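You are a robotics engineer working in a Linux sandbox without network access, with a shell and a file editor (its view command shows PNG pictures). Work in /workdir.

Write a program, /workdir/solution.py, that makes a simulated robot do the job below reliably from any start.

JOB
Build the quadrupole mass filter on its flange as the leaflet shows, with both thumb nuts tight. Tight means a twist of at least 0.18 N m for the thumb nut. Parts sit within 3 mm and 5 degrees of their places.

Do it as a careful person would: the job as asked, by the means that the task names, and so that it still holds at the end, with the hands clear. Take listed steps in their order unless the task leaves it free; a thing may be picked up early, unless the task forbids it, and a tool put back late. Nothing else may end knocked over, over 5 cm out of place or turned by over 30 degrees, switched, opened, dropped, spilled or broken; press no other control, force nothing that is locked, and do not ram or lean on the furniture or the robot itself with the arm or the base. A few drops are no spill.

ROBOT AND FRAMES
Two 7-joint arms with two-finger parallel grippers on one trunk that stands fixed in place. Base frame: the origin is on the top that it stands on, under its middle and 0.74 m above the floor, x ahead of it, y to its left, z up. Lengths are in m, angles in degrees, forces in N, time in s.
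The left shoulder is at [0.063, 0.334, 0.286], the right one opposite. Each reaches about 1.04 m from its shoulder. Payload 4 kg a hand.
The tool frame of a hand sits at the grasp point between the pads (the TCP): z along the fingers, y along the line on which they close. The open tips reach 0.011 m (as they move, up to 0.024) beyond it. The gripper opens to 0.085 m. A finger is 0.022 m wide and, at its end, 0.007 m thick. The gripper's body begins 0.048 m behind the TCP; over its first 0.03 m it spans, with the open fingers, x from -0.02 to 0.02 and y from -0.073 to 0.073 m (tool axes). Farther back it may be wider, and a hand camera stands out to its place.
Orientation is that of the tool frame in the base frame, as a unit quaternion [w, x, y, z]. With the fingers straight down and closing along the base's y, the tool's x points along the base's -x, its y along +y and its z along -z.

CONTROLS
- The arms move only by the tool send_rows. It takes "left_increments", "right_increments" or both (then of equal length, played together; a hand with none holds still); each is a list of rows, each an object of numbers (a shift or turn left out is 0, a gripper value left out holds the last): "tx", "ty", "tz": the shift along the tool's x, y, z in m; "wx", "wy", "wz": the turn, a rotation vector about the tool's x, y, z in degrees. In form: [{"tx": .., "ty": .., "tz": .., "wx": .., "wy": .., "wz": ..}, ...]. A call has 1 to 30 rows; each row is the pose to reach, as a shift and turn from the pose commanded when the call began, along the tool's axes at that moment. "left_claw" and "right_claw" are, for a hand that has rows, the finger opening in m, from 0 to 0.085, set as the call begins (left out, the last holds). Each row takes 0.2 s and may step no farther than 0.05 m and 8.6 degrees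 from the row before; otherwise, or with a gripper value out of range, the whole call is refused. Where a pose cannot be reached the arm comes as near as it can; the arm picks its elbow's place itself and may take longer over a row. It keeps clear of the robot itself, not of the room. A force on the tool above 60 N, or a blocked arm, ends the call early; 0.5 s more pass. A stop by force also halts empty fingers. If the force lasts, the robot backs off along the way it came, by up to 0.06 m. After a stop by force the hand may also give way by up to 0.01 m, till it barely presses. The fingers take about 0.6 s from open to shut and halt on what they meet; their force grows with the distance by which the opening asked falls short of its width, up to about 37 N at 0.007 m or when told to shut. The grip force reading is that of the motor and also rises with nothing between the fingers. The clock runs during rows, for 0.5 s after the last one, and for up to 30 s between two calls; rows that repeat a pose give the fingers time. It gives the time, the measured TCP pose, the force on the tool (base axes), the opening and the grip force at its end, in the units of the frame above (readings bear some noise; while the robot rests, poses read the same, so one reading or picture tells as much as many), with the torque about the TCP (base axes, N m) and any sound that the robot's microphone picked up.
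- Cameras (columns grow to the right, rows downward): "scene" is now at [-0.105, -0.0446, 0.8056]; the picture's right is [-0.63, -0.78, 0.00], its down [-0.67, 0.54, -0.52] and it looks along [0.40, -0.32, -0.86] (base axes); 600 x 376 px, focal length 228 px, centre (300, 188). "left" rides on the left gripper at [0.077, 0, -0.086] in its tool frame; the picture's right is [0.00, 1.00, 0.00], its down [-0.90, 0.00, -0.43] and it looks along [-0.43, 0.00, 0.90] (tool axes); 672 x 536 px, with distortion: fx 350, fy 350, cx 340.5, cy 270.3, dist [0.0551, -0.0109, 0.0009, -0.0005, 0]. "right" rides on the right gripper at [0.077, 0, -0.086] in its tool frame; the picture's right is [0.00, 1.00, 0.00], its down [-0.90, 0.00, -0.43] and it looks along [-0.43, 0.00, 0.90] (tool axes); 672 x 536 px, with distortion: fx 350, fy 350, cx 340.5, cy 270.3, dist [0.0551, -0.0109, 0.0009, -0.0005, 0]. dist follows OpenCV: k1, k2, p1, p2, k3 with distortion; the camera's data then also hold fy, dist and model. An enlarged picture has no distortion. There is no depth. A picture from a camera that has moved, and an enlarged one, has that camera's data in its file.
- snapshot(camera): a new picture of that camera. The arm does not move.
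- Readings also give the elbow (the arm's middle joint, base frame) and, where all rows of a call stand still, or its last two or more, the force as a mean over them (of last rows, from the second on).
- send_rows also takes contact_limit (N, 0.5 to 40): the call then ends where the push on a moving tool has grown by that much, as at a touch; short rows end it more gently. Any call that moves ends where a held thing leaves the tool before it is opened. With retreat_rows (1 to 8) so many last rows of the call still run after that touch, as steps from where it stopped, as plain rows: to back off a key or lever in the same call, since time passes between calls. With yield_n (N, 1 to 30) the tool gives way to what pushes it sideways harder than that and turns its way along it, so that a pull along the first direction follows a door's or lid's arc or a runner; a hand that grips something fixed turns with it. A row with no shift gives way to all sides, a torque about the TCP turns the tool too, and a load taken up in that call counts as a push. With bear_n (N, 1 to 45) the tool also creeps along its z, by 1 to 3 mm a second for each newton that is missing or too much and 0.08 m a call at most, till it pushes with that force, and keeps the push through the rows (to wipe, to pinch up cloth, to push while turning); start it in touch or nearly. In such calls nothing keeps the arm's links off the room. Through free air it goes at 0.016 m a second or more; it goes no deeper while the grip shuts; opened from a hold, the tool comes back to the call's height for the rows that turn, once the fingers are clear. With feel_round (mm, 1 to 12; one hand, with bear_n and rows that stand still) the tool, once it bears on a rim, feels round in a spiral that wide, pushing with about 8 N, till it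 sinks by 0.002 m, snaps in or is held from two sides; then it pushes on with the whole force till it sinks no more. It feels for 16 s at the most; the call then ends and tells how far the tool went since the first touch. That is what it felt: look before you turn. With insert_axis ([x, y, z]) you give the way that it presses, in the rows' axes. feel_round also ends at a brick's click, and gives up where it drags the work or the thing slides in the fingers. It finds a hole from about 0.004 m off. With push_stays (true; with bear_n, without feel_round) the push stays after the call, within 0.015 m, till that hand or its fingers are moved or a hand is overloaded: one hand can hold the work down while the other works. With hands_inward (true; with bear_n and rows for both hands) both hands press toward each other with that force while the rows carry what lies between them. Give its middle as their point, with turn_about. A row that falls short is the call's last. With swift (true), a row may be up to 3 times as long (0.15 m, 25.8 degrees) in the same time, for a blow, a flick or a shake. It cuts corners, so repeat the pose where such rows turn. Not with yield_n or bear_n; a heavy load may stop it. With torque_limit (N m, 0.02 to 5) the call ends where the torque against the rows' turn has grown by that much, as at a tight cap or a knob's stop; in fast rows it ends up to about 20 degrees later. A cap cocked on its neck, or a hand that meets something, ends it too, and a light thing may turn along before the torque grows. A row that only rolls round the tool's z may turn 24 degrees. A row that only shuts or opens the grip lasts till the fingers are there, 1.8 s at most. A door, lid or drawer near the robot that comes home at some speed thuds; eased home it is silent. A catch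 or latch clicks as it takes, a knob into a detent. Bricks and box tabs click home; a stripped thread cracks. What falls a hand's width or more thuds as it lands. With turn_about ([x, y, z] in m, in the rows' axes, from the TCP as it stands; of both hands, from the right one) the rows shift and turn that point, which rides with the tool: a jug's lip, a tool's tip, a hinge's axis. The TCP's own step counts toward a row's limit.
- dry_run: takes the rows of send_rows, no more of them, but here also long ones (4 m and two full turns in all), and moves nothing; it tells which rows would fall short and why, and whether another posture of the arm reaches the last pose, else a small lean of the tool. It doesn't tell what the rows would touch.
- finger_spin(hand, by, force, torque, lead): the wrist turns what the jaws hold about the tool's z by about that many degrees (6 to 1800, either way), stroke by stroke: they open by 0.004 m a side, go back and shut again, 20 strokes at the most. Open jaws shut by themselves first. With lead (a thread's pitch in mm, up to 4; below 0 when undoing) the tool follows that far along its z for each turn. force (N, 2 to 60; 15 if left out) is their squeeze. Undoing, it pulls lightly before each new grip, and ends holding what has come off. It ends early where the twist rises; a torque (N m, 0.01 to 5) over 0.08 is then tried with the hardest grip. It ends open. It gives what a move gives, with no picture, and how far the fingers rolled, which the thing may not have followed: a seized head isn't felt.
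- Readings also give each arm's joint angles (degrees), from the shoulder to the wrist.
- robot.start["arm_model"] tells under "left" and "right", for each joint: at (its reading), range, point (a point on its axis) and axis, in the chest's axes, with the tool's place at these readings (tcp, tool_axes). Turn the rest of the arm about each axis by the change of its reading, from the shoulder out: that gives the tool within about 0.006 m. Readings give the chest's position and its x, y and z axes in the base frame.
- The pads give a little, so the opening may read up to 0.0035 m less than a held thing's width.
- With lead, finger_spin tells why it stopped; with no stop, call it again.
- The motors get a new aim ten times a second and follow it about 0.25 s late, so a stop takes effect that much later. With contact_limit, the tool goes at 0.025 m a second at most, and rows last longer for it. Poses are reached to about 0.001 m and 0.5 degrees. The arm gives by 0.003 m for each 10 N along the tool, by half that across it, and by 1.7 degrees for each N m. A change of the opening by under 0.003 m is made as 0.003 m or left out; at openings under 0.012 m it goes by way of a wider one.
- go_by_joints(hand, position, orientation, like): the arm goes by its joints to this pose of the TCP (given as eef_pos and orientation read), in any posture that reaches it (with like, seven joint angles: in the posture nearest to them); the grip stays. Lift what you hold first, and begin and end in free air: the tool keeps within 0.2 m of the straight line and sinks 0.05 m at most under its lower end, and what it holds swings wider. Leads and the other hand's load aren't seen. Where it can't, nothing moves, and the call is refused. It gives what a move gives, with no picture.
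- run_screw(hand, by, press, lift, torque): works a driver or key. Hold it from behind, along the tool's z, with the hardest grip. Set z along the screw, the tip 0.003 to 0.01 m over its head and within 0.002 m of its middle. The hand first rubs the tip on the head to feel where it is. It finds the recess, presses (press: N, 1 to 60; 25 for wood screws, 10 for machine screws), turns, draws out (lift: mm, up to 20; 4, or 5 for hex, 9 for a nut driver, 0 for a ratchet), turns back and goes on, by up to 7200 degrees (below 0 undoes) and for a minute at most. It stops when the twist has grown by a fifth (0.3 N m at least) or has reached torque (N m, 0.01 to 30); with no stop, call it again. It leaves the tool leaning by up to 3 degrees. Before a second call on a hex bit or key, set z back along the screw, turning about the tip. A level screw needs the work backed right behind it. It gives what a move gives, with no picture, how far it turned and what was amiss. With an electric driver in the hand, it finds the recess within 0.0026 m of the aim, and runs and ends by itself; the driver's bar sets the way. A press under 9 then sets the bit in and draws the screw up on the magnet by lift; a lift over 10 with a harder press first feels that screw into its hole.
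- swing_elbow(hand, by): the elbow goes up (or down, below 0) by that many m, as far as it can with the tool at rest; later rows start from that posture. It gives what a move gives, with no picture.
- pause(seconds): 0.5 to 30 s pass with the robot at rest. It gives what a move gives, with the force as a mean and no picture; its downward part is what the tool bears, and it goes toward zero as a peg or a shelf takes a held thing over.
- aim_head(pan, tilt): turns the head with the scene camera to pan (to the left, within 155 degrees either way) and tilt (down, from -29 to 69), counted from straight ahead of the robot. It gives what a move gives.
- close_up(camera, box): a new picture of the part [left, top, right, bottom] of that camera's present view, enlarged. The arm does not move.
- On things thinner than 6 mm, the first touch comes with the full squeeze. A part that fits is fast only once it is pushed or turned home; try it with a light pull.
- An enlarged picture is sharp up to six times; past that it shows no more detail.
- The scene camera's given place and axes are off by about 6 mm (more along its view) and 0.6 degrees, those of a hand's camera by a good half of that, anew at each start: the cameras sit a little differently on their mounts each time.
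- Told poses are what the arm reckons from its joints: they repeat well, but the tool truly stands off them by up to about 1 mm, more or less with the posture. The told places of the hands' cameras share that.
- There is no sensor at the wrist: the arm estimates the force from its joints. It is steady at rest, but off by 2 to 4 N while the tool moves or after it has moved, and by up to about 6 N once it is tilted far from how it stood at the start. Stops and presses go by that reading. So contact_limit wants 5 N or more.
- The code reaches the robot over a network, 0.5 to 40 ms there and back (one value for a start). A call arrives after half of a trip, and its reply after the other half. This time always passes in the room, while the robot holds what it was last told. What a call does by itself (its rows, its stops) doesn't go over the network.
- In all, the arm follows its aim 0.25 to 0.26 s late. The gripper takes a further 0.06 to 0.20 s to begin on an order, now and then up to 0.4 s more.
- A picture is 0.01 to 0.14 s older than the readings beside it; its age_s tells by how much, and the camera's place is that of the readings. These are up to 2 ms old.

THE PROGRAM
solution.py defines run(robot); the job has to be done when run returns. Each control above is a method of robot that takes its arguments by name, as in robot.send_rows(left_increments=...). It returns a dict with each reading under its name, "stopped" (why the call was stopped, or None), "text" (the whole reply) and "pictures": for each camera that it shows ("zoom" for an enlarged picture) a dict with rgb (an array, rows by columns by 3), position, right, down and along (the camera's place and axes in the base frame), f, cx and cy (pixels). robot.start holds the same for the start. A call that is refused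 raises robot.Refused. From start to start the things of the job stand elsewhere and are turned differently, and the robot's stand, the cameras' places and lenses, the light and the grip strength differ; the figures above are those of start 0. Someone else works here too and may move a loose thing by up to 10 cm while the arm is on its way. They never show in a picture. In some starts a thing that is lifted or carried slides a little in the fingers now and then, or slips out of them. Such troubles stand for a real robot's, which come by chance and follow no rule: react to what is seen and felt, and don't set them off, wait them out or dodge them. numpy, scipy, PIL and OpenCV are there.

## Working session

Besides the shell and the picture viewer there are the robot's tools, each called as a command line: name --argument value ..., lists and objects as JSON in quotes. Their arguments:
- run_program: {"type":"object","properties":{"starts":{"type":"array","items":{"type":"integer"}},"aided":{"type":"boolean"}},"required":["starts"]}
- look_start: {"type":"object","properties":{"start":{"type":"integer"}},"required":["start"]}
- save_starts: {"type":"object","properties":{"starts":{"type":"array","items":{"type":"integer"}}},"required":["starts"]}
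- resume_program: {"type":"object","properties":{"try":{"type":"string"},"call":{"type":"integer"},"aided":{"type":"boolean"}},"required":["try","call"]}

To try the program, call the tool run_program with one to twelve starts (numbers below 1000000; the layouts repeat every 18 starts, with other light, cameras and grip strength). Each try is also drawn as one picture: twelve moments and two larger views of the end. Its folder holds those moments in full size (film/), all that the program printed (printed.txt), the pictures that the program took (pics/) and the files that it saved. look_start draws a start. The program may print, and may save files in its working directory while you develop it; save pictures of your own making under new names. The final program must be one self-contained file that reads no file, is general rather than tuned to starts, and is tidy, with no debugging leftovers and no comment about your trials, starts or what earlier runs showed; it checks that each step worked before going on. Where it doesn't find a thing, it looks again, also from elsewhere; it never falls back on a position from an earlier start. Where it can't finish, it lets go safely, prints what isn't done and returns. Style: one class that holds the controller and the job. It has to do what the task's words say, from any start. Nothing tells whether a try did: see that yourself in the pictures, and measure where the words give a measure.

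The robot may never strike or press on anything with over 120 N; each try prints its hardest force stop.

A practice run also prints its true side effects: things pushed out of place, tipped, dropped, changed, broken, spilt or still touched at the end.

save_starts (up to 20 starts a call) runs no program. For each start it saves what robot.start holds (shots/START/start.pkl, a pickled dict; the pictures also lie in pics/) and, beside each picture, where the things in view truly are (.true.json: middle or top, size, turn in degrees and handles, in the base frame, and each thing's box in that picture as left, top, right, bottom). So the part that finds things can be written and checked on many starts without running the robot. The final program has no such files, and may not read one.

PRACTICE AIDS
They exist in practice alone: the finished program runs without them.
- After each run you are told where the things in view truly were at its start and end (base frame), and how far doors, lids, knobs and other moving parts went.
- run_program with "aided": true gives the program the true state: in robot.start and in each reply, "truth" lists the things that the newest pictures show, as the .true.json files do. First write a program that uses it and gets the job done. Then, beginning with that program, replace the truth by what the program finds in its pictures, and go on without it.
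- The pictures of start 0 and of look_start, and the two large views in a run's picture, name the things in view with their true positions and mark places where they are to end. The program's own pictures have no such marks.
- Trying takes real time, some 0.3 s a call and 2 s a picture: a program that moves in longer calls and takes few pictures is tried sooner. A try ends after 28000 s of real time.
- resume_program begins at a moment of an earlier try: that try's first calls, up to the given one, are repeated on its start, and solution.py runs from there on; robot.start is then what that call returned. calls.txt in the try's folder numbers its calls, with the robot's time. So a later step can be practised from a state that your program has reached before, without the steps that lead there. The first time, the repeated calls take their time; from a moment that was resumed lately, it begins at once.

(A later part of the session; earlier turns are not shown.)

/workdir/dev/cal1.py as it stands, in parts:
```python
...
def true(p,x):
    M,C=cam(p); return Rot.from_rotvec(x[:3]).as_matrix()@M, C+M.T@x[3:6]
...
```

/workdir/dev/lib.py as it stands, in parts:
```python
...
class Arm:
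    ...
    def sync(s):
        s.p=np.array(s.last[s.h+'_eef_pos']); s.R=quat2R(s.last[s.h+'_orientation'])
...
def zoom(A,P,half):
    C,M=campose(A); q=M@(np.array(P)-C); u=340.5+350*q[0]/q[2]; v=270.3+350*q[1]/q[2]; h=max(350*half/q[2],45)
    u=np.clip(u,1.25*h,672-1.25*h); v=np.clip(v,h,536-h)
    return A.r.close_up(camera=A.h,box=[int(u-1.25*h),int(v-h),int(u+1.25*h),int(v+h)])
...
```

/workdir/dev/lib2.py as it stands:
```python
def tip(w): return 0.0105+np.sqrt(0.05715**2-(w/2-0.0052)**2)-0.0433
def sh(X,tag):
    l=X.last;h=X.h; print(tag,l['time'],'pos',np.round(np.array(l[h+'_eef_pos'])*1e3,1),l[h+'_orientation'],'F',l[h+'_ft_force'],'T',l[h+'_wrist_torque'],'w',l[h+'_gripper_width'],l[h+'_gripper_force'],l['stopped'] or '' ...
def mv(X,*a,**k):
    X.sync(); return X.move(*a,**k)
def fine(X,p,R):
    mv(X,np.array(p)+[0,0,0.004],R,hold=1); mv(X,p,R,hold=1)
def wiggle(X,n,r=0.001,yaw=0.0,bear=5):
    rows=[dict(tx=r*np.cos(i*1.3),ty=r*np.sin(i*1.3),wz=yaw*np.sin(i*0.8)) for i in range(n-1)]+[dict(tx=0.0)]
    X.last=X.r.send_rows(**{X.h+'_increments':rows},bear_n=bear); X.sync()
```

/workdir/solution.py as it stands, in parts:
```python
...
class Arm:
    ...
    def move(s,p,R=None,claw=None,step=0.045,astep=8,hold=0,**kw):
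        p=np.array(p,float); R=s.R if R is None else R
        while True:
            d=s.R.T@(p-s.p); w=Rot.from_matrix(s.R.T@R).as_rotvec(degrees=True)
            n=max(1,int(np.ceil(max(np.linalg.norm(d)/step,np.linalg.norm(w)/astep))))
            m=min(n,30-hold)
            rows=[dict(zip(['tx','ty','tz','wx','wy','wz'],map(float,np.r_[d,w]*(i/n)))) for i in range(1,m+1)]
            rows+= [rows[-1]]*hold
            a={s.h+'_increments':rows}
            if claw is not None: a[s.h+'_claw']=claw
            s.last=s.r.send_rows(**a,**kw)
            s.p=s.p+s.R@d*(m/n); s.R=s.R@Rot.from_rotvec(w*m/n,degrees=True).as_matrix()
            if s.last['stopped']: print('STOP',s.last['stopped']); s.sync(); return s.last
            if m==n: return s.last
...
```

```bash
cd /workdir; ls view | head -100; ls shots/0 shots/0/pics; cat shots/0/pics/*scene*.true.json | head -c 6000; cat runs/010_start16/calls.txt | head -20
```

```text
a.png
b.png
g00_in1.png
g01_side2.png
g02_in1.png
g03_side2.png
g04_in1.png
g05_side2.png
g06_in1.png
g07_side2.png
leaf.png
leaf1.png
r10.png
r11.png
r14.png
r19.png
r20.png
r21.png
r30.png
r31.png
r32.png
r33.png
r35.png
r36.png
r37.png
r38.png
scenes0.png
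scenes1.png
shots/0:
pics
start.pkl

shots/0/pics:
000_left.json
000_left.png
000_left.true.json
000_right.json
000_right.png
000_right.true.json
000_scene.json
000_scene.png
000_scene.true.json
{"time_s": 0.0, "things": [{"name": "entrance lens", "centre": [0.038, -0.2, 0.018], "size": [0.092, 0.04, 0.003], "yaw": -4.0, "tilt": 0, "foot_top_z": [0.016, 0.019], "box": [295, 240, 320, 268]}, {"name": "white pole collar", "centre": [0.159, -0.225, 0.024], "size": [0.092, 0.04, 0.016], "yaw": -173.0, "tilt": 0, "foot_top_z": [0.016, 0.032], "box": [278, 210, 304, 235]}, {"name": "pink pole collar", "centre": [0.163, -0.133, 0.022], "size": [0.092, 0.04, 0.012], "yaw": -4.0, "tilt": 0, "foot_top_z": [0.016, 0.028], "box": [258, 224, 281, 251]}, {"name": "exit lens", "centre": [0.043, -0.124, 0.02], "size": [0.092, 0.04, 0.007], "yaw": -4.0, "tilt": 0, "foot_top_z": [0.016, 0.023], "box": [276, 252, 301, 282]}, {"name": "pole rod", "centre": [0.601, -0.121, 0.058], "size": [0.012, 0.012, 0.1], "yaw": -12.0, "tilt": 0, "foot_top_z": [0.008, 0.108], "box": [200, 147, 208, 160]}, {"name": "pole rod", "centre": [0.644, -0.13, 0.058], "size": [0.012, 0.012, 0.1], "yaw": -12.0, "tilt": 0, "foot_top_z": [0.008, 0.108], "box": [197, 139, 206, 152]}, {"name": "pole rod", "centre": [0.687, -0.139, 0.058], "size": [0.012, 0.012, 0.1], "yaw": -12.0, "tilt": 0, "foot_top_z": [0.008, 0.108], "box": [194, 132, 203, 145]}, {"name": "pole rod", "centre": [0.73, -0.149, 0.058], "size": [0.012, 0.012, 0.1], "yaw": -12.0, "tilt": 0, "foot_top_z": [0.008, 0.108]}, {"name": "long sleeve", "centre": [0.589, -0.176, 0.04], "size": [0.014, 0.013, 0.064], "yaw": -12.0, "tilt": 0, "foot_top_z": [0.008, 0.072], "box": [216, 148, 223, 160]}, {"name": "short spacer", "centre": [0.651, -0.18, 0.016], "size":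 [0.014, 0.013, 0.015], "yaw": 15.0, "tilt": 0, "foot_top_z": [0.008, 0.023]}, {"name": "long sleeve", "centre": [0.718, -0.203, 0.04], "size": [0.014, 0.013, 0.064], "yaw": -12.0, "tilt": 0, "foot_top_z": [0.008, 0.072], "box": [207, 127, 215, 139]}, {"name": "short spacer", "centre": [0.62, -0.224, 0.016], "size": [0.014, 0.013, 0.015], "yaw": -159.0, "tilt": 0, "foot_top_z": [0.008, 0.023]}, {"name": "thumb nut", "centre": [0.584, -0.21, 0.016], "size": [0.025, 0.024, 0.015], "yaw": 80.0, "tilt": 0, "foot_top_z": [0.008, 0.023], "box": [225, 151, 232, 157]}, {"name": "thumb nut", "centre": [0.674, -0.229, 0.016], "size": [0.025, 0.024, 0.015], "yaw": -6.0, "tilt": 0, "foot_top_z": [0.008, 0.023]}, {"name": "quadrupole leaflet", "centre": [0.637, 0.151, 0.133], "size": [0.42, 0.193, 0.265], "yaw": -13.0, "tilt": 0, "foot_top_z": [0.0, 0.265], "box": [71, 110, 178, 250]}, {"name": "pole board", "centre": [0.654, -0.19, 0.019], "size": [0.184, 0.152, 0.038], "yaw": -12.0, "tilt": 0, "foot_top_z": [0.0, 0.038], "box": [196, 130, 241, 170]}]}1 0.9 s send_rows
2 2.5 s send_rows
3 5.5 s send_rows
4 7.4 s send_rows
5 9.9 s send_rows
6 11.9 s send_rows
7 13.3 s send_rows
8 14.3 s send_rows
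9 15.2 s send_rows
10 17.3 s send_rows
11 19.8 s send_rows
12 20.8 s send_rows
13 22.6 s send_rows
14 23.8 s send_rows
15 24.7 s send_rows
16 25.6 s send_rows
17 26.7 s send_rows
18 26.7 s close_up
19 28.7 s send_rows
20 31.8 s send_rows
```

View /workdir/start0/pics/000_scene.png

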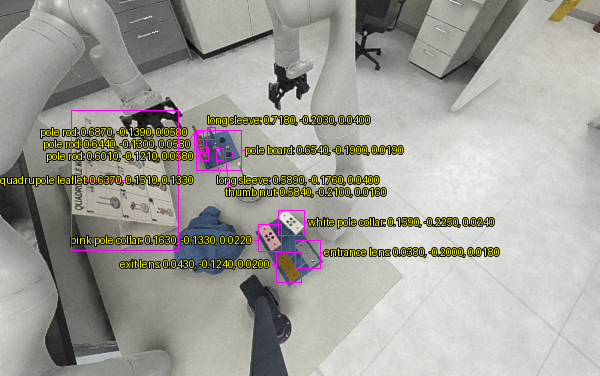

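View /workdir/runs/010_start16/film.png

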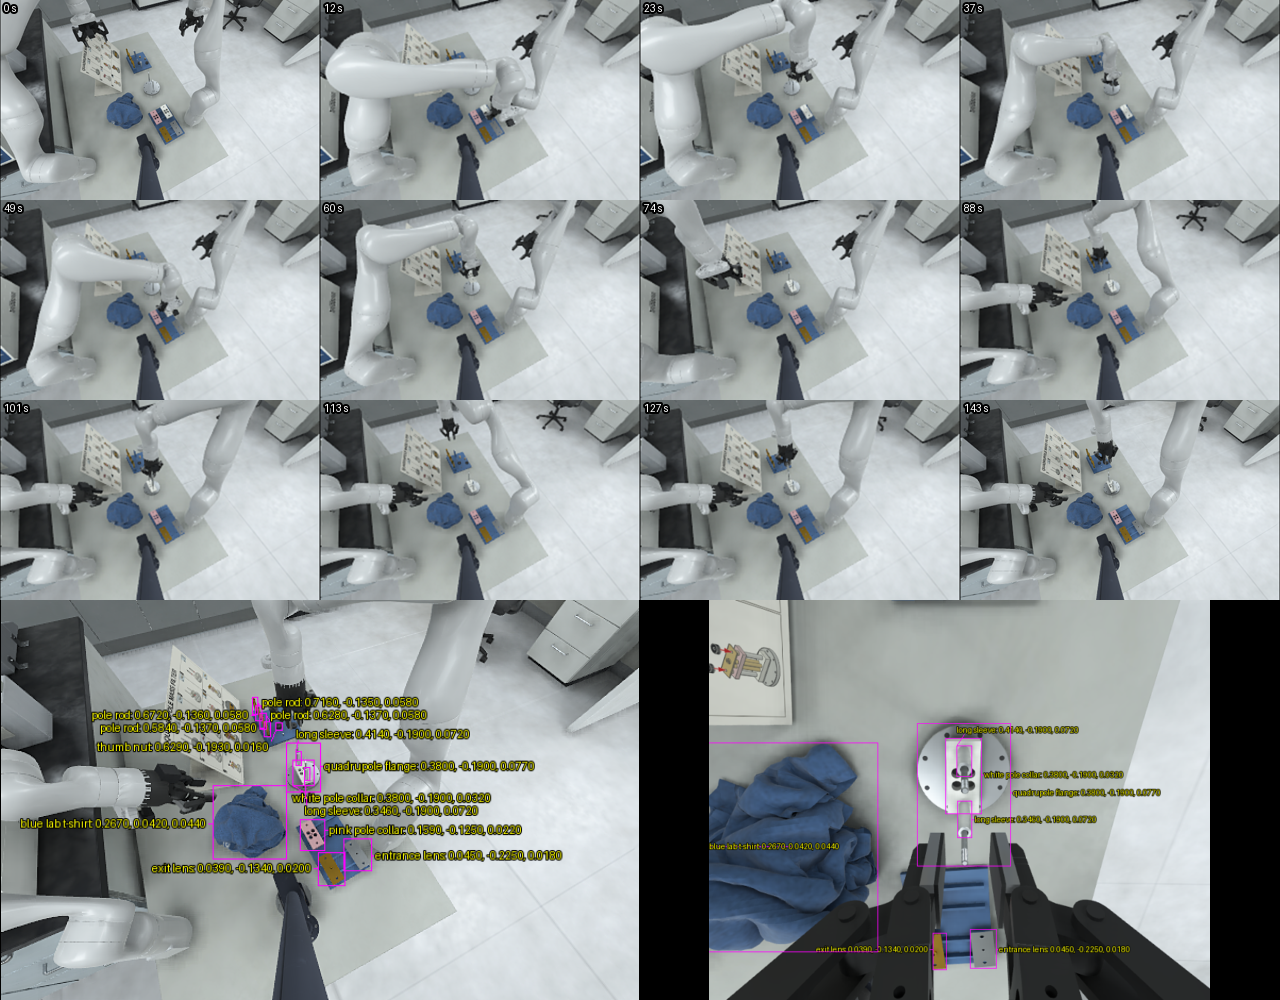

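View /workdir/view/leaf.png

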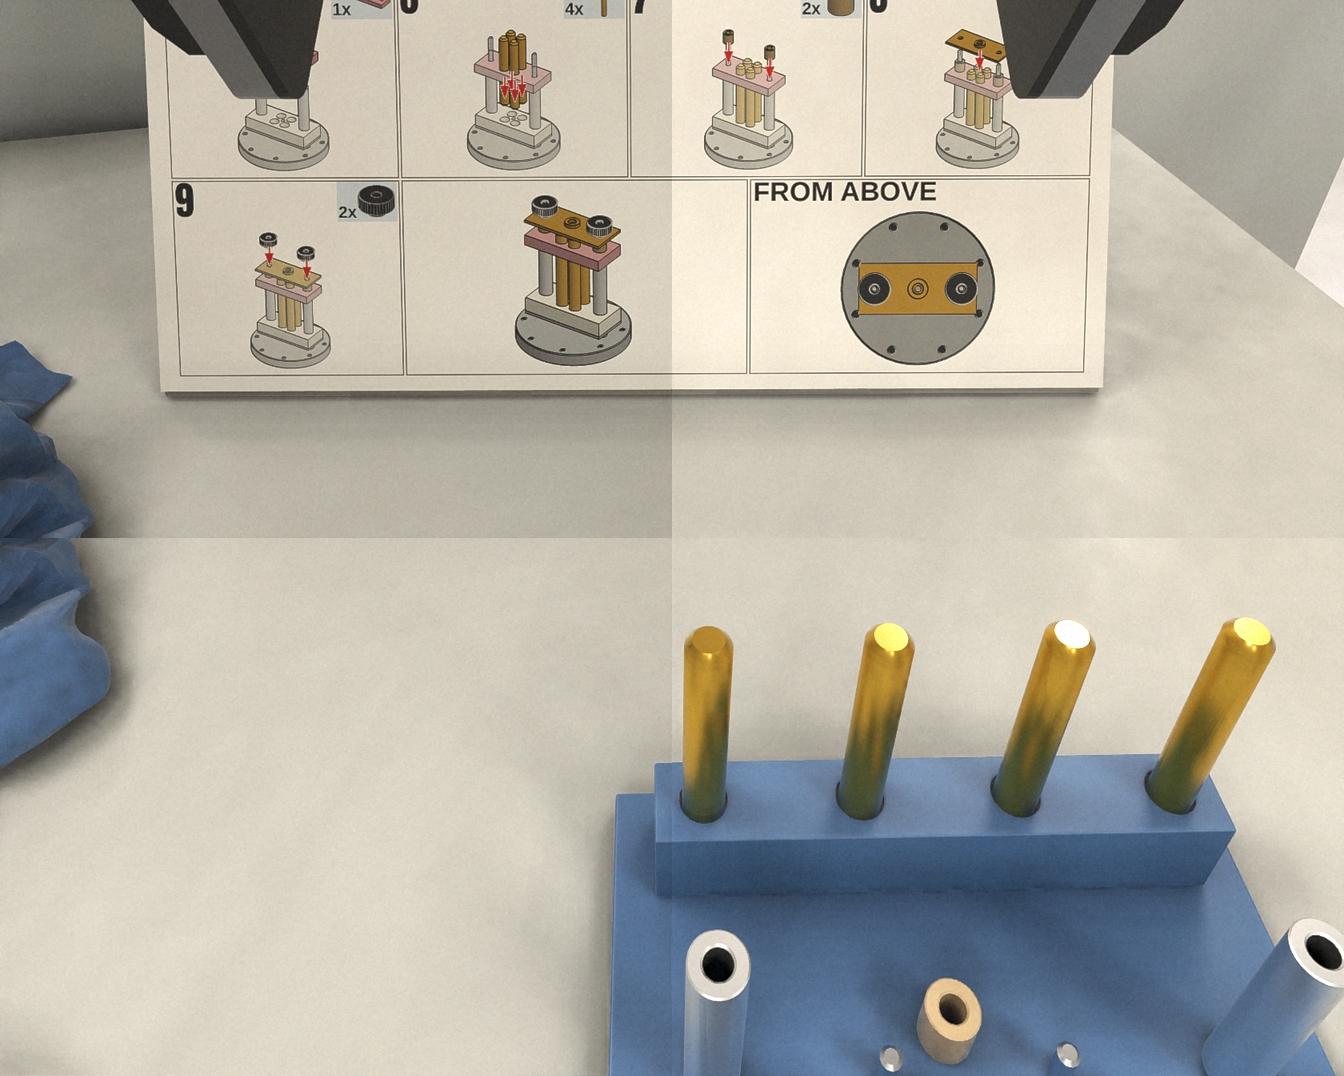

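```bash
cd /workdir; cat > dev/layouts.py <<'E'
import json,glob,sys
for s in range(18):
    d={}
    for f in sorted(glob.glob(f'shots/{s}/pics/*.true.json')):
        for t in json.load(open(f))['things']:
            d[(t['name'],tuple(t['centre']))]=t
    print('start',s)
    out=[]
    for (n,c),t in sorted(d.items()):
        if n in('entrance lens','exit lens','white pole collar','pink pole collar','pole board','short spacer','thumb nut','lens board','long sleeve'):
            out.append('%s(%d,%d,%d y%d t%d)'%({'entrance lens':'ENT','exit lens':'EXIT','white pole collar':'W','pink pole collar':'P','pole board':'PB','short spacer':'sp','thumb nut':'nut','lens board':'LB','long sleeve':'sl'}[n],*[round(x*1000) for x in c],t['yaw'],t['tilt']))
    print('  ',' '.join(out))
E
python3 dev/layouts.py
```

```text
start 0
   ENT(38,-200,18 y-4 t0) EXIT(43,-124,20 y-4 t0) sl(589,-176,40 y-12 t0) sl(718,-203,40 y-12 t0) P(163,-133,22 y-4 t0) PB(654,-190,19 y-12 t0) sp(620,-224,16 y-159 t0) sp(651,-180,16 y15 t0) nut(584,-210,16 y80 t0) nut(674,-229,16 y-6 t0) W(159,-225,24 y-173 t0)
start 1
   ENT(155,-205,18 y-14 t0) EXIT(174,-132,20 y-14 t0) sl(672,-192,40 y1 t0) sl(804,-191,40 y1 t0) P(290,-161,22 y-14 t0) sp(815,-235,16 y-69 t0) nut(698,-244,16 y1 t0) nut(780,-243,16 y1 t0) W(239,-246,24 y13 t9)
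start 2
   ENT(65,-227,18 y2 t0) EXIT(62,-151,20 y2 t0) sl(583,-221,40 y8 t0) sl(714,-202,40 y8 t0) P(182,-147,22 y2 t0) PB(649,-211,19 y8 t0) sp(656,-244,16 y-93 t0) sp(670,-208,16 y8 t0) nut(600,-258,16 y105 t0) nut(697,-257,16 y8 t0) W(182,-213,24 y175 t0)
start 3
   ENT(56,-231,18 y-2 t0) EXIT(58,-155,20 y-2 t0) sl(587,-198,40 y5 t0) sl(718,-187,40 y5 t0) P(168,-171,22 y176 t0) sp(666,-184,16 y-77 t0) nut(646,-232,16 y32 t0) nut(698,-241,16 y5 t0) W(176,-234,24 y-2 t0)
start 4
   ENT(47,-225,18 y2 t0) EXIT(45,-149,20 y2 t0) sl(589,-180,40 y-8 t0) sl(720,-198,40 y-8 t0) P(165,-146,22 y2 t0) PB(654,-189,19 y-8 t0) sp(648,-217,16 y101 t0) sp(648,-162,16 y80 t0) nut(591,-220,16 y32 t0) nut(688,-246,16 y-8 t0) W(167,-222,24 y2 t0)
start 5
   ENT(34,-205,18 y-8 t0) EXIT(44,-130,20 y-8 t0) sl(584,-197,40 y7 t0) sl(715,-181,40 y7 t0) P(175,-143,22 y-7 t0) sp(600,-167,16 y-142 t0) sp(628,-192,16 y7 t0) nut(606,-251,16 y-178 t0) nut(672,-228,16 y108 t0) W(161,-252,22 y60 t17)
start 6
   ENT(157,-245,18 y4 t0) EXIT(152,-169,20 y4 t0) sl(709,-243,40 y35 t0) sl(817,-167,40 y35 t0) P(249,-147,22 y-107 t0) sp(717,-203,16 y32 t0) sp(754,-178,16 y-81 t0) nut(760,-253,16 y-143 t0) nut(793,-211,16 y119 t0) W(277,-237,24 y4 t0)
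start 7
   ENT(53,-231,18 y9 t0) EXIT(41,-156,20 y9 t0) sl(595,-210,40 y10 t0) sl(725,-187,40 y10 t0) P(159,-137,22 y9 t0) sp(638,-203,16 y10 t0) sp(691,-210,16 y9 t0) nut(607,-254,16 y-45 t0) nut(691,-248,16 y-141 t0) W(185,-221,22 y91 t16)
start 8
   ENT(38,-224,18 y-1 t0) EXIT(40,-148,20 y-1 t0) sl(584,-190,40 y0 t0) sl(716,-190,40 y0 t0) P(160,-150,22 y-1 t0) sp(615,-187,16 y-123 t0) sp(647,-233,16 y156 t0) nut(574,-240,16 y-148 t0) nut(691,-242,16 y0 t0) W(158,-226,24 y-1 t0)
start 9
   ENT(56,-219,18 y5 t0) EXIT(50,-143,20 y5 t0) sl(586,-185,40 y2 t0) sl(718,-180,40 y2 t0) P(169,-133,22 y5 t0) PB(652,-183,19 y2 t0) sp(698,-234,16 y-125 t0) sp(700,-153,16 y118 t0) nut(614,-236,16 y2 t0) nut(658,-240,16 y28 t0) W(162,-217,24 y55 t0)
start 10
   ENT(46,-227,18 y-4 t0) EXIT(51,-152,20 y-4 t0) sl(579,-186,40 y-5 t0) sl(710,-196,40 y-5 t0) P(188,-131,20 y-132 t20) PB(644,-191,19 y-5 t0) sp(642,-257,16 y10 t0) sp(677,-189,16 y-18 t0) nut(574,-232,16 y75 t0) nut(713,-238,16 y-103 t0) W(165,-235,24 y-4 t0)
start 11
   ENT(149,-206,18 y-10 t0) EXIT(162,-131,20 y-10 t0) sl(684,-178,40 y-10 t0) sl(814,-201,40 y-10 t0) P(280,-152,22 y-10 t0) sp(727,-185,16 y-10 t0) sp(770,-193,16 y-10 t0) nut(688,-242,16 y-55 t0) nut(757,-257,16 y-122 t0) W(236,-250,22 y-52 t26)
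start 12
   ENT(44,-216,18 y-2 t0) EXIT(46,-140,20 y-2 t0) sl(581,-180,40 y-6 t0) sl(712,-195,40 y-6 t0) P(177,-124,22 y-172 t0) PB(647,-188,19 y-6 t0) sp(641,-158,16 y9 t0) sp(683,-193,16 y-44 t0) nut(600,-235,16 y-6 t0) nut(681,-244,16 y-6 t0) W(151,-251,21 y-86 t18)
start 13
   ENT(49,-235,18 y0 t0) EXIT(49,-159,20 y0 t0) sl(584,-184,40 y3 t0) sl(716,-176,40 y3 t0) P(169,-159,22 y0 t0) sp(656,-227,16 y45 t0) sp(659,-184,16 y70 t0) nut(613,-234,16 y3 t0) nut(694,-230,16 y3 t0) W(177,-256,22 y54 t11)
start 14
   ENT(53,-210,18 y-7 t0) EXIT(63,-135,20 y-7 t0) sl(578,-183,40 y-2 t0) sl(710,-187,40 y-2 t0) P(161,-123,21 y-86 t19) PB(644,-185,19 y-2 t0) sp(591,-156,16 y-78 t0) sp(621,-165,16 y44 t0) nut(622,-223,16 y-61 t0) nut(695,-257,16 y42 t0) W(189,-239,24 y42 t0)
start 15
   ENT(49,-217,18 y-8 t0) EXIT(59,-141,20 y-8 t0) sl(585,-192,40 y3 t0) sl(717,-185,40 y3 t0) P(166,-174,22 y172 t0) PB(651,-188,19 y3 t0) sp(633,-205,16 y96 t0) sp(647,-257,16 y120 t0) nut(578,-230,16 y-126 t0) nut(694,-238,16 y3 t0) W(168,-233,24 y-8 t0)
start 16
   ENT(45,-209,18 y4 t0) EXIT(39,-134,20 y4 t0) sl(585,-193,40 y1 t0) sl(717,-191,40 y1 t0) P(159,-125,22 y4 t0) PB(651,-192,19 y1 t0) sp(655,-251,16 y149 t0) sp(691,-221,16 y-64 t0) nut(606,-248,16 y-35 t0) nut(629,-193,16 y13 t0) W(165,-200,24 y4 t0)
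start 17
   ENT(50,-228,18 y0 t0) EXIT(50,-152,20 y0 t0) sl(572,-199,40 y-9 t0) sl(702,-220,40 y-9 t0) P(170,-152,22 y0 t0) sp(659,-213,16 y-9 t0) nut(589,-254,16 y-9 t0) nut(652,-244,16 y79 t0) W(191,-261,22 y37 t27)
```

```bash
cd /workdir; cat > dev/t.py <<'E'
def run(robot):
    L=Arm(robot,'left'); log=[]
    def Z(X,tag,P,half):
        X.sync(); r=zoom(X,P,half); log.append((tag,X.h,{k:v for k,v in X.last.items() if k!='truth'},r['pictures']['zoom']))
    sh(L,'start'); Z(L,'a',L.p+[0,0,-0.02],0.05)
    for k in range(5):
        mv(L,L.p+[0,0,0.008]); sh(L,'up'); print(L.last['text'][:300] if k==2 else '')
        if k in(0,2,4): Z(L,'a',L.p+[0,0,-0.02],0.05)
    mv(L,np.r_[L.p[:2],0.2]); sh(L,'up')
    mv(L,[0.25,-0.19,0.28]); sh(L,'over')
    pickle.dump(log,open('log.pkl','wb'))
E
cat dev/lib.py dev/lib2.py dev/t.py > solution.py; cat dev/dump.sh
```

```text
#!/bin/bash
# dump log.pkl pictures of a run into view/g*.png
rm -f /workdir/view/g*; python3 -c "
import pickle,cv2
log=pickle.load(open('$1/log.pkl','rb'))
for i,(t,h,l,p) in enumerate(log): cv2.imwrite(f'/workdir/view/g{i:02d}_{t}.png',p['rgb'][...,::-1])"
```

resume_program --try "010_start16" --call 10 --aided true

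```text
start 16: the program ran to its end; ended at 23 s after 11 calls; force stops 0; side effects: wq entrance is still touched; picture: runs/011_start16/film.png
truly, at the start (base frame, m): entrance lens middle [0.045, -0.209, 0.018], turned 4.0 degrees; white pole collar middle [0.165, -0.2, 0.024], turned 4.0 degrees; pink pole collar middle [0.159, -0.125, 0.022], turned 4.0 degrees; exit lens middle [0.039, -0.134, 0.02], turned 4.0 degrees; pole rod middle [0.584, -0.137, 0.058], turned 1.0 degrees; pole rod middle [0.628, -0.137, 0.058], turned 1.0 degrees; pole rod middle [0.672, -0.136, 0.058], turned 1.0 degrees; pole rod middle [0.716, -0.135, 0.058], turned 1.0 degrees; long sleeve middle [0.585, -0.193, 0.04], turned 1.0 degrees; short spacer middle [0.655, -0.251, 0.016], turned 149.0 degrees; long sleeve middle [0.717, -0.191, 0.04], turned 1.0 degrees; short spacer middle [0.691, -0.221, 0.016], turned -64.0 degrees; thumb nut middle [0.629, -0.193, 0.016], turned 13.0 degrees; thumb nut middle [0.606, -0.248, 0.016], turned -35.0 degrees; quadrupole leaflet middle [0.665, 0.054, 0.133], turned -15.0 degrees; pole board middle [0.651, -0.192, 0.019], turned 1.0 degrees
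truly, at the end (base frame, m): entrance lens middle [0.043, -0.209, 0.111], turned 4.0 degrees; white pole collar middle [0.165, -0.2, 0.024], turned 4.0 degrees; pink pole collar middle [0.159, -0.125, 0.022], turned 4.0 degrees; exit lens middle [0.039, -0.134, 0.02], turned 4.0 degrees; pole rod middle [0.584, -0.137, 0.058], turned 1.0 degrees; pole rod middle [0.628, -0.137, 0.058], turned 1.0 degrees; pole rod middle [0.672, -0.136, 0.058], turned 1.0 degrees; pole rod middle [0.716, -0.135, 0.058], turned 1.0 degrees; long sleeve middle [0.585, -0.193, 0.04], turned 1.0 degrees; short spacer middle [0.655, -0.251, 0.016], turned 149.0 degrees; long sleeve middle [0.717, -0.191, 0.04], turned 1.0 degrees; short spacer middle [0.691, -0.221, 0.016], turned -64.0 degrees; thumb nut middle [0.629, -0.193, 0.016], turned 13.0 degrees; thumb nut middle [0.606, -0.248, 0.016], turned -35.0 degrees; lens board middle [0.102, -0.167, 0.008], turned 4.0 degrees; blue lab t-shirt middle [0.267, 0.042, 0.044], its own corners (two of the hem, then the upper outer ends) [[0.276, -0.052, 0.004], [0.248, 0.052, 0.002], [0.396, -0.039, 0.012], [0.208, -0.027, 0.001]], the middle of its top edge [0.3, 0.152, 0.004], 12% lying open
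117.0], [-175.0, 175.0]], 'point': [[0.06, 0.33, -0.1283], [0.0623, 0.3349, 0.0], [0.185, 0.2841, 0.1633], [0.301, 0.2227, 0.3279], [0.4601, 0.0913, 0.3578], [0.5429, 0.0268, 0.3724], [0.5429, 0.0266, 0.205]], 'axis': [[0.0, 0.0, -1.0], [0.4264, 0.9046, 0.0], [0.5703, -0.2688, 0.7762], [0.6226, 0.7579, -0.195], [0.7824, -0.6073, 0.1378], [0.6131, 0.79, 0.0001], [0.0003, -0.0001, -1.0]], 'slides': [False, False, False, False, False, False, False], 'tcp': [0.5429, 0.0266, 0.0629], 'tool_axes': [[-1.0, -0.0005, -0.0003], [-0.0005, 1.0, -0.0001], [0.0003, -0.0001, -1.0]]}, 'right': {'at': [3.82, 26.84, 41.66, 83.21, -17.95, 76.74, -141.11], 'range': [[-175.0, 175.0], [-126.0, 126.0], [-175.0, 175.0], [2.0, 145.0], [-175.0, 175.0], [-117.0, 117.0], [-175.0, 175.0]], 'point': [[0.06, -0.33, -0.1283], [0.0604, -0.3354, 0.0], [0.1556, -0.3354, 0.1877], [0.2538, -0.3241, 0.3735], [0.4152, -0.4464, 0.3238], [0.4956, -0.511, 0.2995], [0.4956, -0.5108, 0.132]], 'axis': [[0.0, 0.0, 1.0], [-0.0666, 0.9978, 0.0], [-0.4506, -0.0301, -0.8922], [0.542, 0.7849, -0.3002], [-0.7576, 0.611, 0.2296], [0.6277, 0.7785, -0.0002], [0.0003, 0.0, 1.0]], 'slides': [False, False, False, False, False, False, False], 'tcp': [0.4956, -0.5108, -0.01], 'tool_axes': [[-1.0, -0.0002, 0.0003], [-0.0002, 1.0, 0.0], [-0.0003, 0.0, -1.0]]}}}
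up 18.8 pos [  43.7 -208.8   42.5] [-0.002, -0.034, 0.999, 0.003] F [0.9, 0.4, -1.9] T [0.14, 0.0, -0.11] w 0.04 39.1  {}

up 19.5 pos [  44.2 -208.5   50.7] [-0.003, -0.034, 0.999, 0.003] F [0.8, -0.8, -1.9] T [0.13, -0.02, -0.02] w 0.04 38.4  {}

up 20.2 pos [  43.7 -208.9   59. ] [-0.003, -0.034, 0.999, 0.003] F [-0.5, -0.1, -2.3] T [0.0, -0.22, -0.15] w 0.04 38.2  {}
time: 20.2
left_eef_pos: [0.0437, -0.2089, 0.059]
left_orientation: [-0.003, -0.034, 0.999, 0.003]
left_ft_force: [-0.5, -0.1, -2.3]
left_wrist_torque: [0.0, -0.22, -0.15]
left_gripper_width: 0.04
left_gripper_force: 38.2
left_joint angles: [80.5, 48.4, -19.2, 84.3, 18.1, 50.7, 70.7]
left_elbow: [0.
up 21.0 pos [  43.9 -208.7   66.1] [-0.003, -0.034, 0.999, 0.003] F [0.2, 1.4, -1.1] T [-0.17, -0.11, -0.04] w 0.04 38.5  {}

up 21.7 pos [  43.6 -209.1   75.6] [-0.002, -0.034, 0.999, 0.003] F [0.1, 0.4, -1.3] T [0.05, -0.16, -0.12] w 0.04 38.7  {}

up 22.6 pos [  43.  -208.9  128.8] [-0.003, -0.034, 0.999, 0.002] F [0.4, 0.2, -1.6] T [-0.12, -0.03, -0.03] w 0.04 38.5  {}
over 23.3 pos [  43.  -208.9  128.6] [-0.002, -0.034, 0.999, 0.003] F [0.5, 0.1, -1.6] T [-0.11, -0.04, -0.02] w 0.04 38.6  {}
```

```bash
cd /workdir; python3 - <<'E'
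import pickle,numpy as np
for r in ['007_start4','008_start16']:
    log=pickle.load(open(f'runs/{r}/log.pkl','rb'))
    print(r,[(i,t,h[0]) for i,(t,h,l,p) in enumerate(log)])
print({k:(v if k!='rgb' else v.shape) for k,v in log[0][3].items()})
E
cat dev/cal1.py | head -70
```

```text
007_start4 [(0, 'F', 'r'), (1, 'F', 'r'), (2, 'F', 'r'), (3, 'F', 'r'), (4, 'F', 'r'), (5, 'F', 'r'), (6, 'F', 'r'), (7, 'F', 'r'), (8, 'F', 'r'), (9, 'F', 'r'), (10, 'stud', 'r'), (11, 'stud', 'r'), (12, 'B', 'r'), (13, 'rod', 'r'), (14, 'sleeve', 'r'), (15, 'spacer', 'r'), (16, 'nut', 'r'), (17, 'B', 'r'), (18, 'rod', 'r'), (19, 'sleeve', 'r'), (20, 'spacer', 'r'), (21, 'nut', 'r'), (22, 'F', 'l'), (23, 'F', 'l'), (24, 'F', 'l'), (25, 'F', 'l'), (26, 'F', 'l'), (27, 'F', 'l'), (28, 'F', 'l'), (29, 'LB', 'l'), (30, 'ent', 'l'), (31, 'white', 'l'), (32, 'pink', 'l'), (33, 'exit', 'l'), (34, 'LB', 'l'), (35, 'ent', 'l'), (36, 'white', 'l'), (37, 'pink', 'l'), (38, 'exit', 'l')]
008_start16 [(0, 'in0', 'l'), (1, 'in1', 'l'), (2, 'side', 'r'), (3, 'side2', 'r'), (4, 'in0', 'l'), (5, 'in1', 'l'), (6, 'side', 'r'), (7, 'side2', 'r'), (8, 'in0', 'r'), (9, 'in1', 'r'), (10, 'side', 'l'), (11, 'side2', 'l'), (12, 'in0', 'r'), (13, 'in1', 'r'), (14, 'side', 'l'), (15, 'side2', 'l'), (16, 'in0', 'l'), (17, 'in1', 'l'), (18, 'side', 'r'), (19, 'side2', 'r'), (20, 'in0', 'r'), (21, 'in1', 'r'), (22, 'side', 'l'), (23, 'side2', 'l'), (24, 'in0', 'r'), (25, 'in1', 'r'), (26, 'side', 'l'), (27, 'side2', 'l'), (28, 'in0', 'r'), (29, 'in1', 'r'), (30, 'side', 'l'), (31, 'side2', 'l'), (32, 'in0', 'r'), (33, 'in1', 'r'), (34, 'side', 'l'), (35, 'side2', 'l'), (36, 'in0', 'r'), (37, 'in1', 'r'), (38, 'side', 'l'), (39, 'side2', 'l'), (40, 'in0', 'r'), (41, 'in1', 'r'), (42, 'side', 'l'), (43, 'side2', 'l'),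 (44, 'in0', 'l'), (45, 'in1', 'l'), (46, 'side', 'r'), (47, 'side2', 'r'), (48, 'in0', 'r'), (49, 'in1', 'r'), (50, 'side', 'l')]
{'position': array([-0.0318, -0.2136,  0.1214]), 'right': array([-6.30e-02,  9.98e-01,  1.00e-04]), 'down': array([0.9007, 0.0568, 0.4307]), 'along': array([ 0.4299,  0.0273, -0.9025]), 'f': 777.0, 'cx': 336.8, 'cy': 128.2, 'age_s': 0.043, 'rgb': (538, 672, 3)}
import pickle,cv2,numpy as np,sys
from scipy.optimize import least_squares
from scipy.ndimage import map_coordinates
from scipy.spatial.transform import Rotation as Rot
log=pickle.load(open('runs/007_start4/log.pkl','rb'))
def cam(p):
    M=np.array([p['right'],p['down'],p['along']]); return Rot.from_matrix(M).as_matrix(),np.array(p['position'])
def proj(p,M,C,P):
    q=(P-C)@M.T; return np.c_[p['cx']+p['f']*q[:,0]/q[:,2],p['cy']+p['f']*q[:,1]/q[:,2]]
ang=np.radians(22.5+45*np.arange(8))
def dots(r,z): return np.c_[r*np.cos(ang),r*np.sin(ang),np.full(8,z)]
obs=[]
for i,(t,h,l,p) in enumerate(log):
    if t!='F': continue
    g=cv2.GaussianBlur(p['rgb'].astype(np.float32).mean(2),(0,0),0.8)
    M,C=cam(p); uv=proj(p,M,C,dots(0.052,0.014)+[0.38,-0.19,0])
    bh=cv2.morphologyEx(g,cv2.MORPH_CLOSE,cv2.getStructuringElement(cv2.MORPH_ELLIPSE,(41,41)))
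    n,lab,st,ce=cv2.connectedComponentsWithStats(((g/bh)<0.7).astype(np.uint8))
    ok=[k for k in range(1,n) if 200<st[k,4]<900 and st[k,4]>0.7*st[k,2]*st[k,3]]
    pts=[];idx=[];rad=[]
    for j in range(8):
        k=min(ok,key=lambda k:np.linalg.norm(ce[k]-uv[j]))
        if np.linalg.norm(ce[k]-uv[j])>40: continue
        c=ce[k]; a=np.linspace(0,2*np.pi,48,endpoint=False); rr=np.arange(5,20,0.1)
        X=c[0]+np.cos(a)[:,None]*rr; Y=c[1]+np.sin(a)[:,None]*rr
        v=map_coordinates(g,[Y,X],order=3); d=np.gradient(v,axis=1); w=np.clip(d-0.5*d.max(1,keepdims=True),0,None); r=(w*rr).sum(1)/w.sum(1)
        e=cv2.fitEllipse(np.c_[c[0]+np.cos(a)*r,c[1]+np.sin(a)*r].astype(np.float32))
        pts.append(e[0]); idx.append(j); rad.append(max(e[1])/2/p['f']*np.linalg.norm(dots(0.052,0.014)[j]+[0.38,-0.19,0]-C))
    obs.append((i,h,p,np.array(pts)+0.5,idx)); 
print('dot radius',np.mean(rad))
def true(p,x):
    M,C=cam(p); return Rot.from_rotvec(x[:3]).as_matrix()@M, C+M.T@x[3:6]
def res(x,per=None):
    out=[]
    P=dots(x[12],x[13])@Rot.from_rotvec([0,0,x[16]]).as_matrix().T+[x[14],x[15],0]
    for i,h,p,pts,idx in obs:
        M,C=true(p,x[:6] if h=='right' else x[6:12]); out.append((proj(p,M,C,P[idx])-pts).ravel())
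    return out if per else np.concatenate(out)
x0=np.r_[np.zeros(12),0.052,0.014,0.38,-0.19,0]
s=least_squares(res,x0,x_scale=0.01); x=s.x
print('R',np.degrees(x[:3]),x[3:6]*1e3,'L',np.degrees(x[6:9]),x[9:12]*1e3,x[12:],'rms',np.sqrt(np.mean(s.fun**2)))
for (i,h,p,pts,idx),r in zip(obs,res(x,1)):
    M,C=true(p,x[:6] if h=='right' else x[6:12])
    f=lambda y:(proj(p,M,C,dots(0.052,0)[idx]@Rot.from_rotvec(y[:3]).as_matrix().T+y[3:])-pts).ravel()
    t=least_squares(f,np.r_[0,0,0,0.38,-0.19,0.014],x_scale=0.01)
    print(i,h,len(idx),'rms %.2f'%np.sqrt(np.mean(r**2)),'pnp rms %.3f'%np.sqrt(np.mean(t.fun**2)),np.round(np.degrees(t.x[:3]),3),np.round((t.x[3:]-[0.38,-0.19,0])*1e3,2))
print()
meas=[]
for (i,h,p,pts,idx) in obs:
    M,C=cam(p)
    f=lambda y:(proj(p,M,C,dots(0.052,0)[idx]@Rot.from_rotvec(y[:3]).as_matrix().T+y[3:])-pts).ravel()
    t=least_squares(f,np.r_[0,0,0,0.38,-0.19,0.014],x_scale=0.01,loss='cauchy',f_scale=0.05)
    meas.append((i,h,p,M@Rot.from_rotvec(t.x[:3]).as_matrix(),M@(t.x[3:]-C)))
for hand in ('right','left'):
    def r2(x):
        o=[]
        for i,h,p,Rc,tc in meas:
            if h!=hand: continue
            M,C=true(p,x[:6]); o.append(np.r_[Rot.from_matrix(M.T@Rc).as_rotvec(degrees=True)-x[6:9],(C+M.T@tc*x[12]-x[9:12])*1e3])
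        return np.array(o)
    for fix in (1,0):
        s=least_squares(lambda x:np.r_[(r2(x)/[.03,.03,.03,.4,.4,.4]).ravel(),(x[12]-1)*1e5*fix],np.r_[np.zeros(9),0.38,-0.19,0.018,1],x_scale=0.01)
        print(hand,np.degrees(s.x[:3]),s.x[3:6]*1e3,s.x[6:9],s.x[9:12],s.x[12])
        if fix: print(np.round(r2(s.x),3)); np.save(f'dev/he_{hand}.npy',s.x[:6])
```

```bash
cd /workdir; cat > dev/rect.py <<'E'
import pickle,cv2,numpy as np
from scipy.spatial.transform import Rotation as Rot
log=pickle.load(open('runs/007_start4/log.pkl','rb'))
def rect(e,c,yaw,z,half,res):
    t,h,l,p=e; x=np.load(f'dev/he_{h}.npy')
    M=Rot.from_matrix(np.array([p['right'],p['down'],p['along']])).as_matrix(); C=np.array(p['position'])+M.T@x[3:6]; M=Rot.from_rotvec(x[:3]).as_matrix()@M
    g=np.arange(-half,half,res); X,Y=np.meshgrid(g,-g); a=np.radians(yaw)
    P=np.stack([c[0]+X*np.cos(a)-Y*np.sin(a),c[1]+X*np.sin(a)+Y*np.cos(a),X*0+z],-1); q=(P-C)@M.T
    im=cv2.remap(p['rgb'],(p['cx']-.5+p['f']*q[...,0]/q[...,2]).astype('f4'),(p['cy']-.5+p['f']*q[...,1]/q[...,2]).astype('f4'),cv2.INTER_CUBIC).copy()
    for k in range(-int(half*100),int(half*100)+1):
        u=int((half+k*0.01)/res); cv2.line(im,(u,0),(u,6 if k%5 else 14),(255,0,0)); cv2.line(im,(0,u),(6 if k%5 else 14,u),(255,0,0))
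    return im
a=rect(log[29],(0.105,-0.185),2,0.016,0.13,0.0004); b=rect(log[12],(0.654,-0.189),-8,0.008,0.13,0.0004)
cv2.imwrite('view/a.png',np.hstack([a,b])[...,::-1])
E
python3 dev/rect.py
```

```text
(no output)
```

View /workdir/view/a.png

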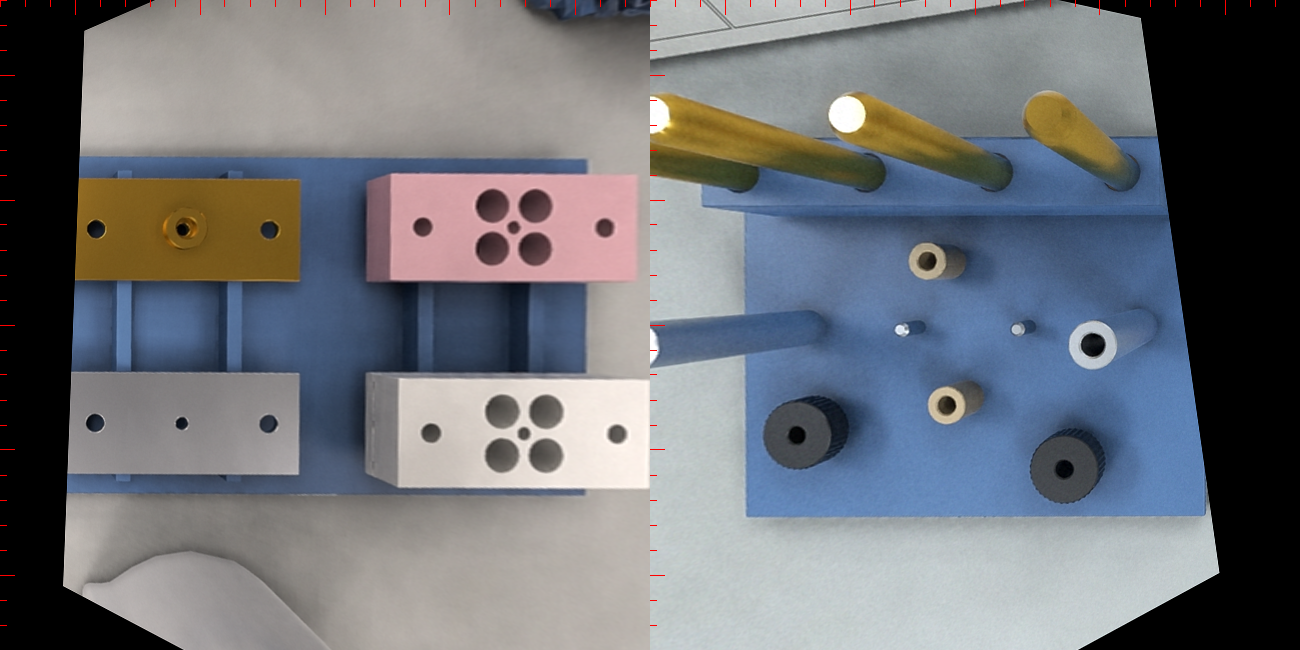

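```bash
cd /workdir; cat > dev/x1.py <<'E'
import numpy as np, cv2, pickle
from scipy.spatial.transform import Rotation as Rot
def rot(axis,a): return Rot.from_euler(axis,a,degrees=True).as_matrix()
def frame(p=(0,0,0),R=np.eye(3)):
    T=np.eye(4); T[:3,:3]=R; T[:3,3]=p; return T
def shifted(T,d):
    T=T.copy(); T[:3,3]+=d; return T
inv=np.linalg.inv
def down(yaw,lean=0): return rot('z',yaw)@rot('y',lean)@np.diag([-1.,1,-1])
def tip(w): return np.sqrt(0.05715**2-(w/2-0.0052)**2)-0.0328
UP=np.array([0,0,1.])
class J:
    def __init__(s,robot):
        s.r=robot; s.now=robot.start; s.aim={h:s.pose(h) for h in('left','right')}; s.log=[]
    def pose(s,h):
        w,x,y,z=s.now[h+'_orientation']; return frame(s.now[h+'_eef_pos'],Rot.from_quat([x,y,z,w]).as_matrix())
    def rows(s,h,Ts):
        out=[]
        for T in Ts:
            D=inv(s.aim[h])@T; out.append(dict(zip(('tx','ty','tz','wx','wy','wz'),np.r_[D[:3,3],Rot.from_matrix(D[:3,:3]).as_rotvec(degrees=True)].tolist())))
        return out
    def play(s,h,Ts,claw=None,**kw):
        if claw is not None: kw[h+'_claw']=claw
        s.now=s.r.send_rows(**{h+'_increments':s.rows(h,Ts)},**kw)
        M=s.pose(h); off=np.linalg.norm(M[:3,3]-Ts[-1][:3,3])
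        s.aim[h]=M if s.now['stopped'] or off>0.0015 or 'bear_n' in kw else s.between(Ts[-1],M,0.4)
        if s.now['stopped']: print('  STOP',s.now['stopped'][:90])
        elif off>0.004 and 'bear_n' not in kw: print('  SHORT %.3f'%off,[l for l in s.now['text'].split('\n') if 'short' in l or 'reach' in l])
        return not s.now['stopped']
    def between(s,A,B,f):
        w=Rot.from_matrix(A[:3,:3].T@B[:3,:3]).as_rotvec()
        return frame(A[:3,3]+f*(B[:3,3]-A[:3,3]),A[:3,:3]@Rot.from_rotvec(w*f).as_matrix())
    def move(s,h,T,step=0.045,hold=0,**kw):
        A=s.aim[h]; n=max(1,int(np.ceil(max(np.linalg.norm(T[:3,3]-A[:3,3])/step,np.degrees(Rot.from_matrix(A[:3,:3].T@T[:3,:3]).magnitude())/8))))
        Ts=[s.between(A,T,(i+1)/n) for i in range(n)]+[T]*hold
        for i in range(0,len(Ts),30):
            if not s.play(h,Ts[i:i+30],**kw): return False
        return True
    def sh(s,h,tag):
        l=s.now; print(tag,l['time'],np.round(np.array(l[h+'_eef_pos'])*1e3,1),'F',l[h+'_ft_force'],'w',l[h+'_gripper_width'],'J7',l[h+'_joint angles'][6],'J4',l[h+'_joint angles'][3])
    def zoom(s,h,tag,P,half):
        T=s.pose(h); q=np.array([[0,1,0],[-.903,0,-.43],[-.43,0,.903]])@((inv(T)@np.r_[P,1])[:3]-[0.077,0,-0.086])
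        u=340.5+350*q[0]/q[2]; v=270.3+350*q[1]/q[2]; k=min(max(350*half/q[2],45),260)
        u=np.clip(u,1.25*k,672-1.25*k); v=np.clip(v,k,536-k)
        r=s.r.close_up(camera=h,box=[int(u-1.25*k),int(v-k),int(u+1.25*k),int(v+k)])
        s.log.append((tag,h,{k:v for k,v in s.now.items() if k not in('truth','arm_model','pictures')},r['pictures']['zoom'])); pickle.dump(s.log,open('log.pkl','wb'))
        return r
    def pick(s,h,P,hgt,w,depth,yaw,lean=0,ox=0,lift=0.04):
        R=down(yaw,lean); G=frame(np.array([ox,0,hgt-depth])-R[:,2]*tip(w),R); T=P@G
        s.move(h,shifted(T,UP*0.05),claw=w+0.012); s.zoom(h,'pre',P[:3,3]+UP*hgt,0.055 if w>0.03 else 0.03)
        s.move(h,shifted(T,UP*0.004),step=0.02); s.move(h,T,hold=1,contact_limit=8); s.move(h,s.aim[h],claw=0,hold=1); s.sh(h,'grip')
        s.move(h,shifted(s.aim[h],UP*lift),step=0.008); s.sh(h,' lift')
        return inv(T)@P
    def put(s,h,H,S,hgt,w,entry,release):
        at=lambda z,dx=0,dy=0,a=0: shifted(S@frame((dx,dy,0),rot('z',a)),UP*(z-S[2,3]))@inv(H)
        z=lambda:(s.pose(h)@H)[2,3]
        s.move(h,at(entry+0.03)); s.move(h,at(entry+0.008),hold=1); s.sh(h,' hover')
        s.zoom(h,'in',(s.pose(h)@H)[:3,3]+UP*hgt*0.7,0.05 if w>0.03 else 0.02+hgt/4)
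        s.move(h,at(entry+0.003),hold=1)
        ok=s.move(h,at(entry-0.005),step=0.0015,contact_limit=6); s.sh(h,' entry z=%.4f'%z())
        if not ok:
            z0=z(); s.play(h,[at(z0-0.0002*i,0.0001*(i+8)*np.cos(1.3*i),0.0001*(i+8)*np.sin(1.3*i)) for i in range(16)]+[at(z0-0.004)]); s.sh(h,' search z=%.4f'%z())
        if entry>0.15 and release<0.137:
            s.move(h,at(0.137),step=0.003,contact_limit=8)
            lo=max(release,0.131); n=int((0.137-lo)/0.0003)
            s.play(h,[at(0.137-0.0003*i,0.001*np.cos(1.3*i),0.001*np.sin(1.3*i)) for i in range(n)]+[at(lo)]); s.sh(h,' step z=%.4f'%z())
        s.move(h,at(release),step=0.004,contact_limit=8); s.sh(h,' slide z=%.4f'%z())
    def leave(s,h,w,F):
        s.move(h,s.aim[h],claw=w+0.008,hold=1)
        s.move(h,shifted(s.aim[h],UP*(0.215-s.aim[h][2,3])),step=0.02)
        r=s.zoom(h,'after',F+UP*0.09,0.075)
        print('  ',[(t['name'][:6],t['centre'],t['tilt']) for t in r['truth'] if np.linalg.norm(np.array(t['centre'][:2])-F[:2])<0.06 and 'tilt' in t and 'flange' not in t['name']][-3:])
def run(robot):
    s=J(robot); T=robot.start['truth']; F=np.array([0.38,-0.19,0]); L,R='left','right'
    def get(n): return [frame(np.r_[t['centre'][:2],t['foot_top_z'][0]],rot('z',(t['yaw']+90)%180-90 if t['size'][0]>0.05 else 0)) for t in T if t['name']==n]
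    parkR=lambda:s.move(R,frame([0.38,-0.55,0.3],down(90)))
    parkL=lambda:s.move(L,frame([0.3,0.15,0.33],down(0)))
    def plate(n,hgt,depth,release,lean=0,ox=0):
        s.move(L,frame([0.2,-0.15,0.26],down(0))); print(n)
        H=s.pick(L,get(n)[0],hgt,0.04,depth,0,lean,ox,0.03)
        s.move(L,frame([0.2,-0.15,0.14],s.aim[L][:3,:3])); s.move(L,frame([0.22,-0.15,0.23],down(90*(lean>0),lean)))
        s.put(L,H,frame(F,rot('z',180*(lean>0))),hgt,0.04,0.153,release); s.leave(L,0.04,F)
        if lean: s.move(L,frame([0.25,-0.15,0.26],down(90)))
    def cyl(P,xy,hgt,w,depth,entry,release,yaw=180,go=True):
        s.move(R,frame([0.5,-0.25,0.25],down(180))); s.move(R,frame(np.r_[P[:2,3],0.16],down(180)))
        H=s.pick(R,P,hgt,w,depth,180)
        s.move(R,frame([0.5,-0.19,0.2+hgt],down(180)))
        s.put(R,H,frame(F+[*xy,0],rot('z',yaw-180)),hgt,w,entry,release)
        if go: s.leave(R,w,F)
        return H
    s.move(L,shifted(s.aim[L],UP*0.05)); parkL(); parkR()
    plate('entrance lens',0.003,0.0025,0.05,35,0.033)
    plate('white pole collar',0.016,0.011,0.047)
    parkL()
    for P,x in zip(get('long sleeve'),(-0.034,0.034)): print('sleeve'); cyl(P,(x,0),0.064,0.014,0.014,0.153,0.044)
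    parkR(); plate('pink pole collar',0.012,0.010,0.108); parkL()
    for P,xy in zip(get('pole rod'),((-.008,.008),(.008,-.008),(.008,.008),(-.008,-.008))): print('rod'); cyl(P,xy,0.1,0.012,0.009,0.119,0.0415)
    for P,x in zip(get('short spacer'),(-0.034,0.034)): print('spacer'); cyl(P,(x,0),0.015,0.014,0.011,0.153,0.120)
    parkR(); plate('exit lens',0.003,0.007,0.135); parkL()
    print('nut'); cyl(get('thumb nut')[0],(-0.034,0),0.015,0.025,0.010,0.153,0.139,go=False)
E
cp dev/x1.py solution.py
```

```text
(no output)
```

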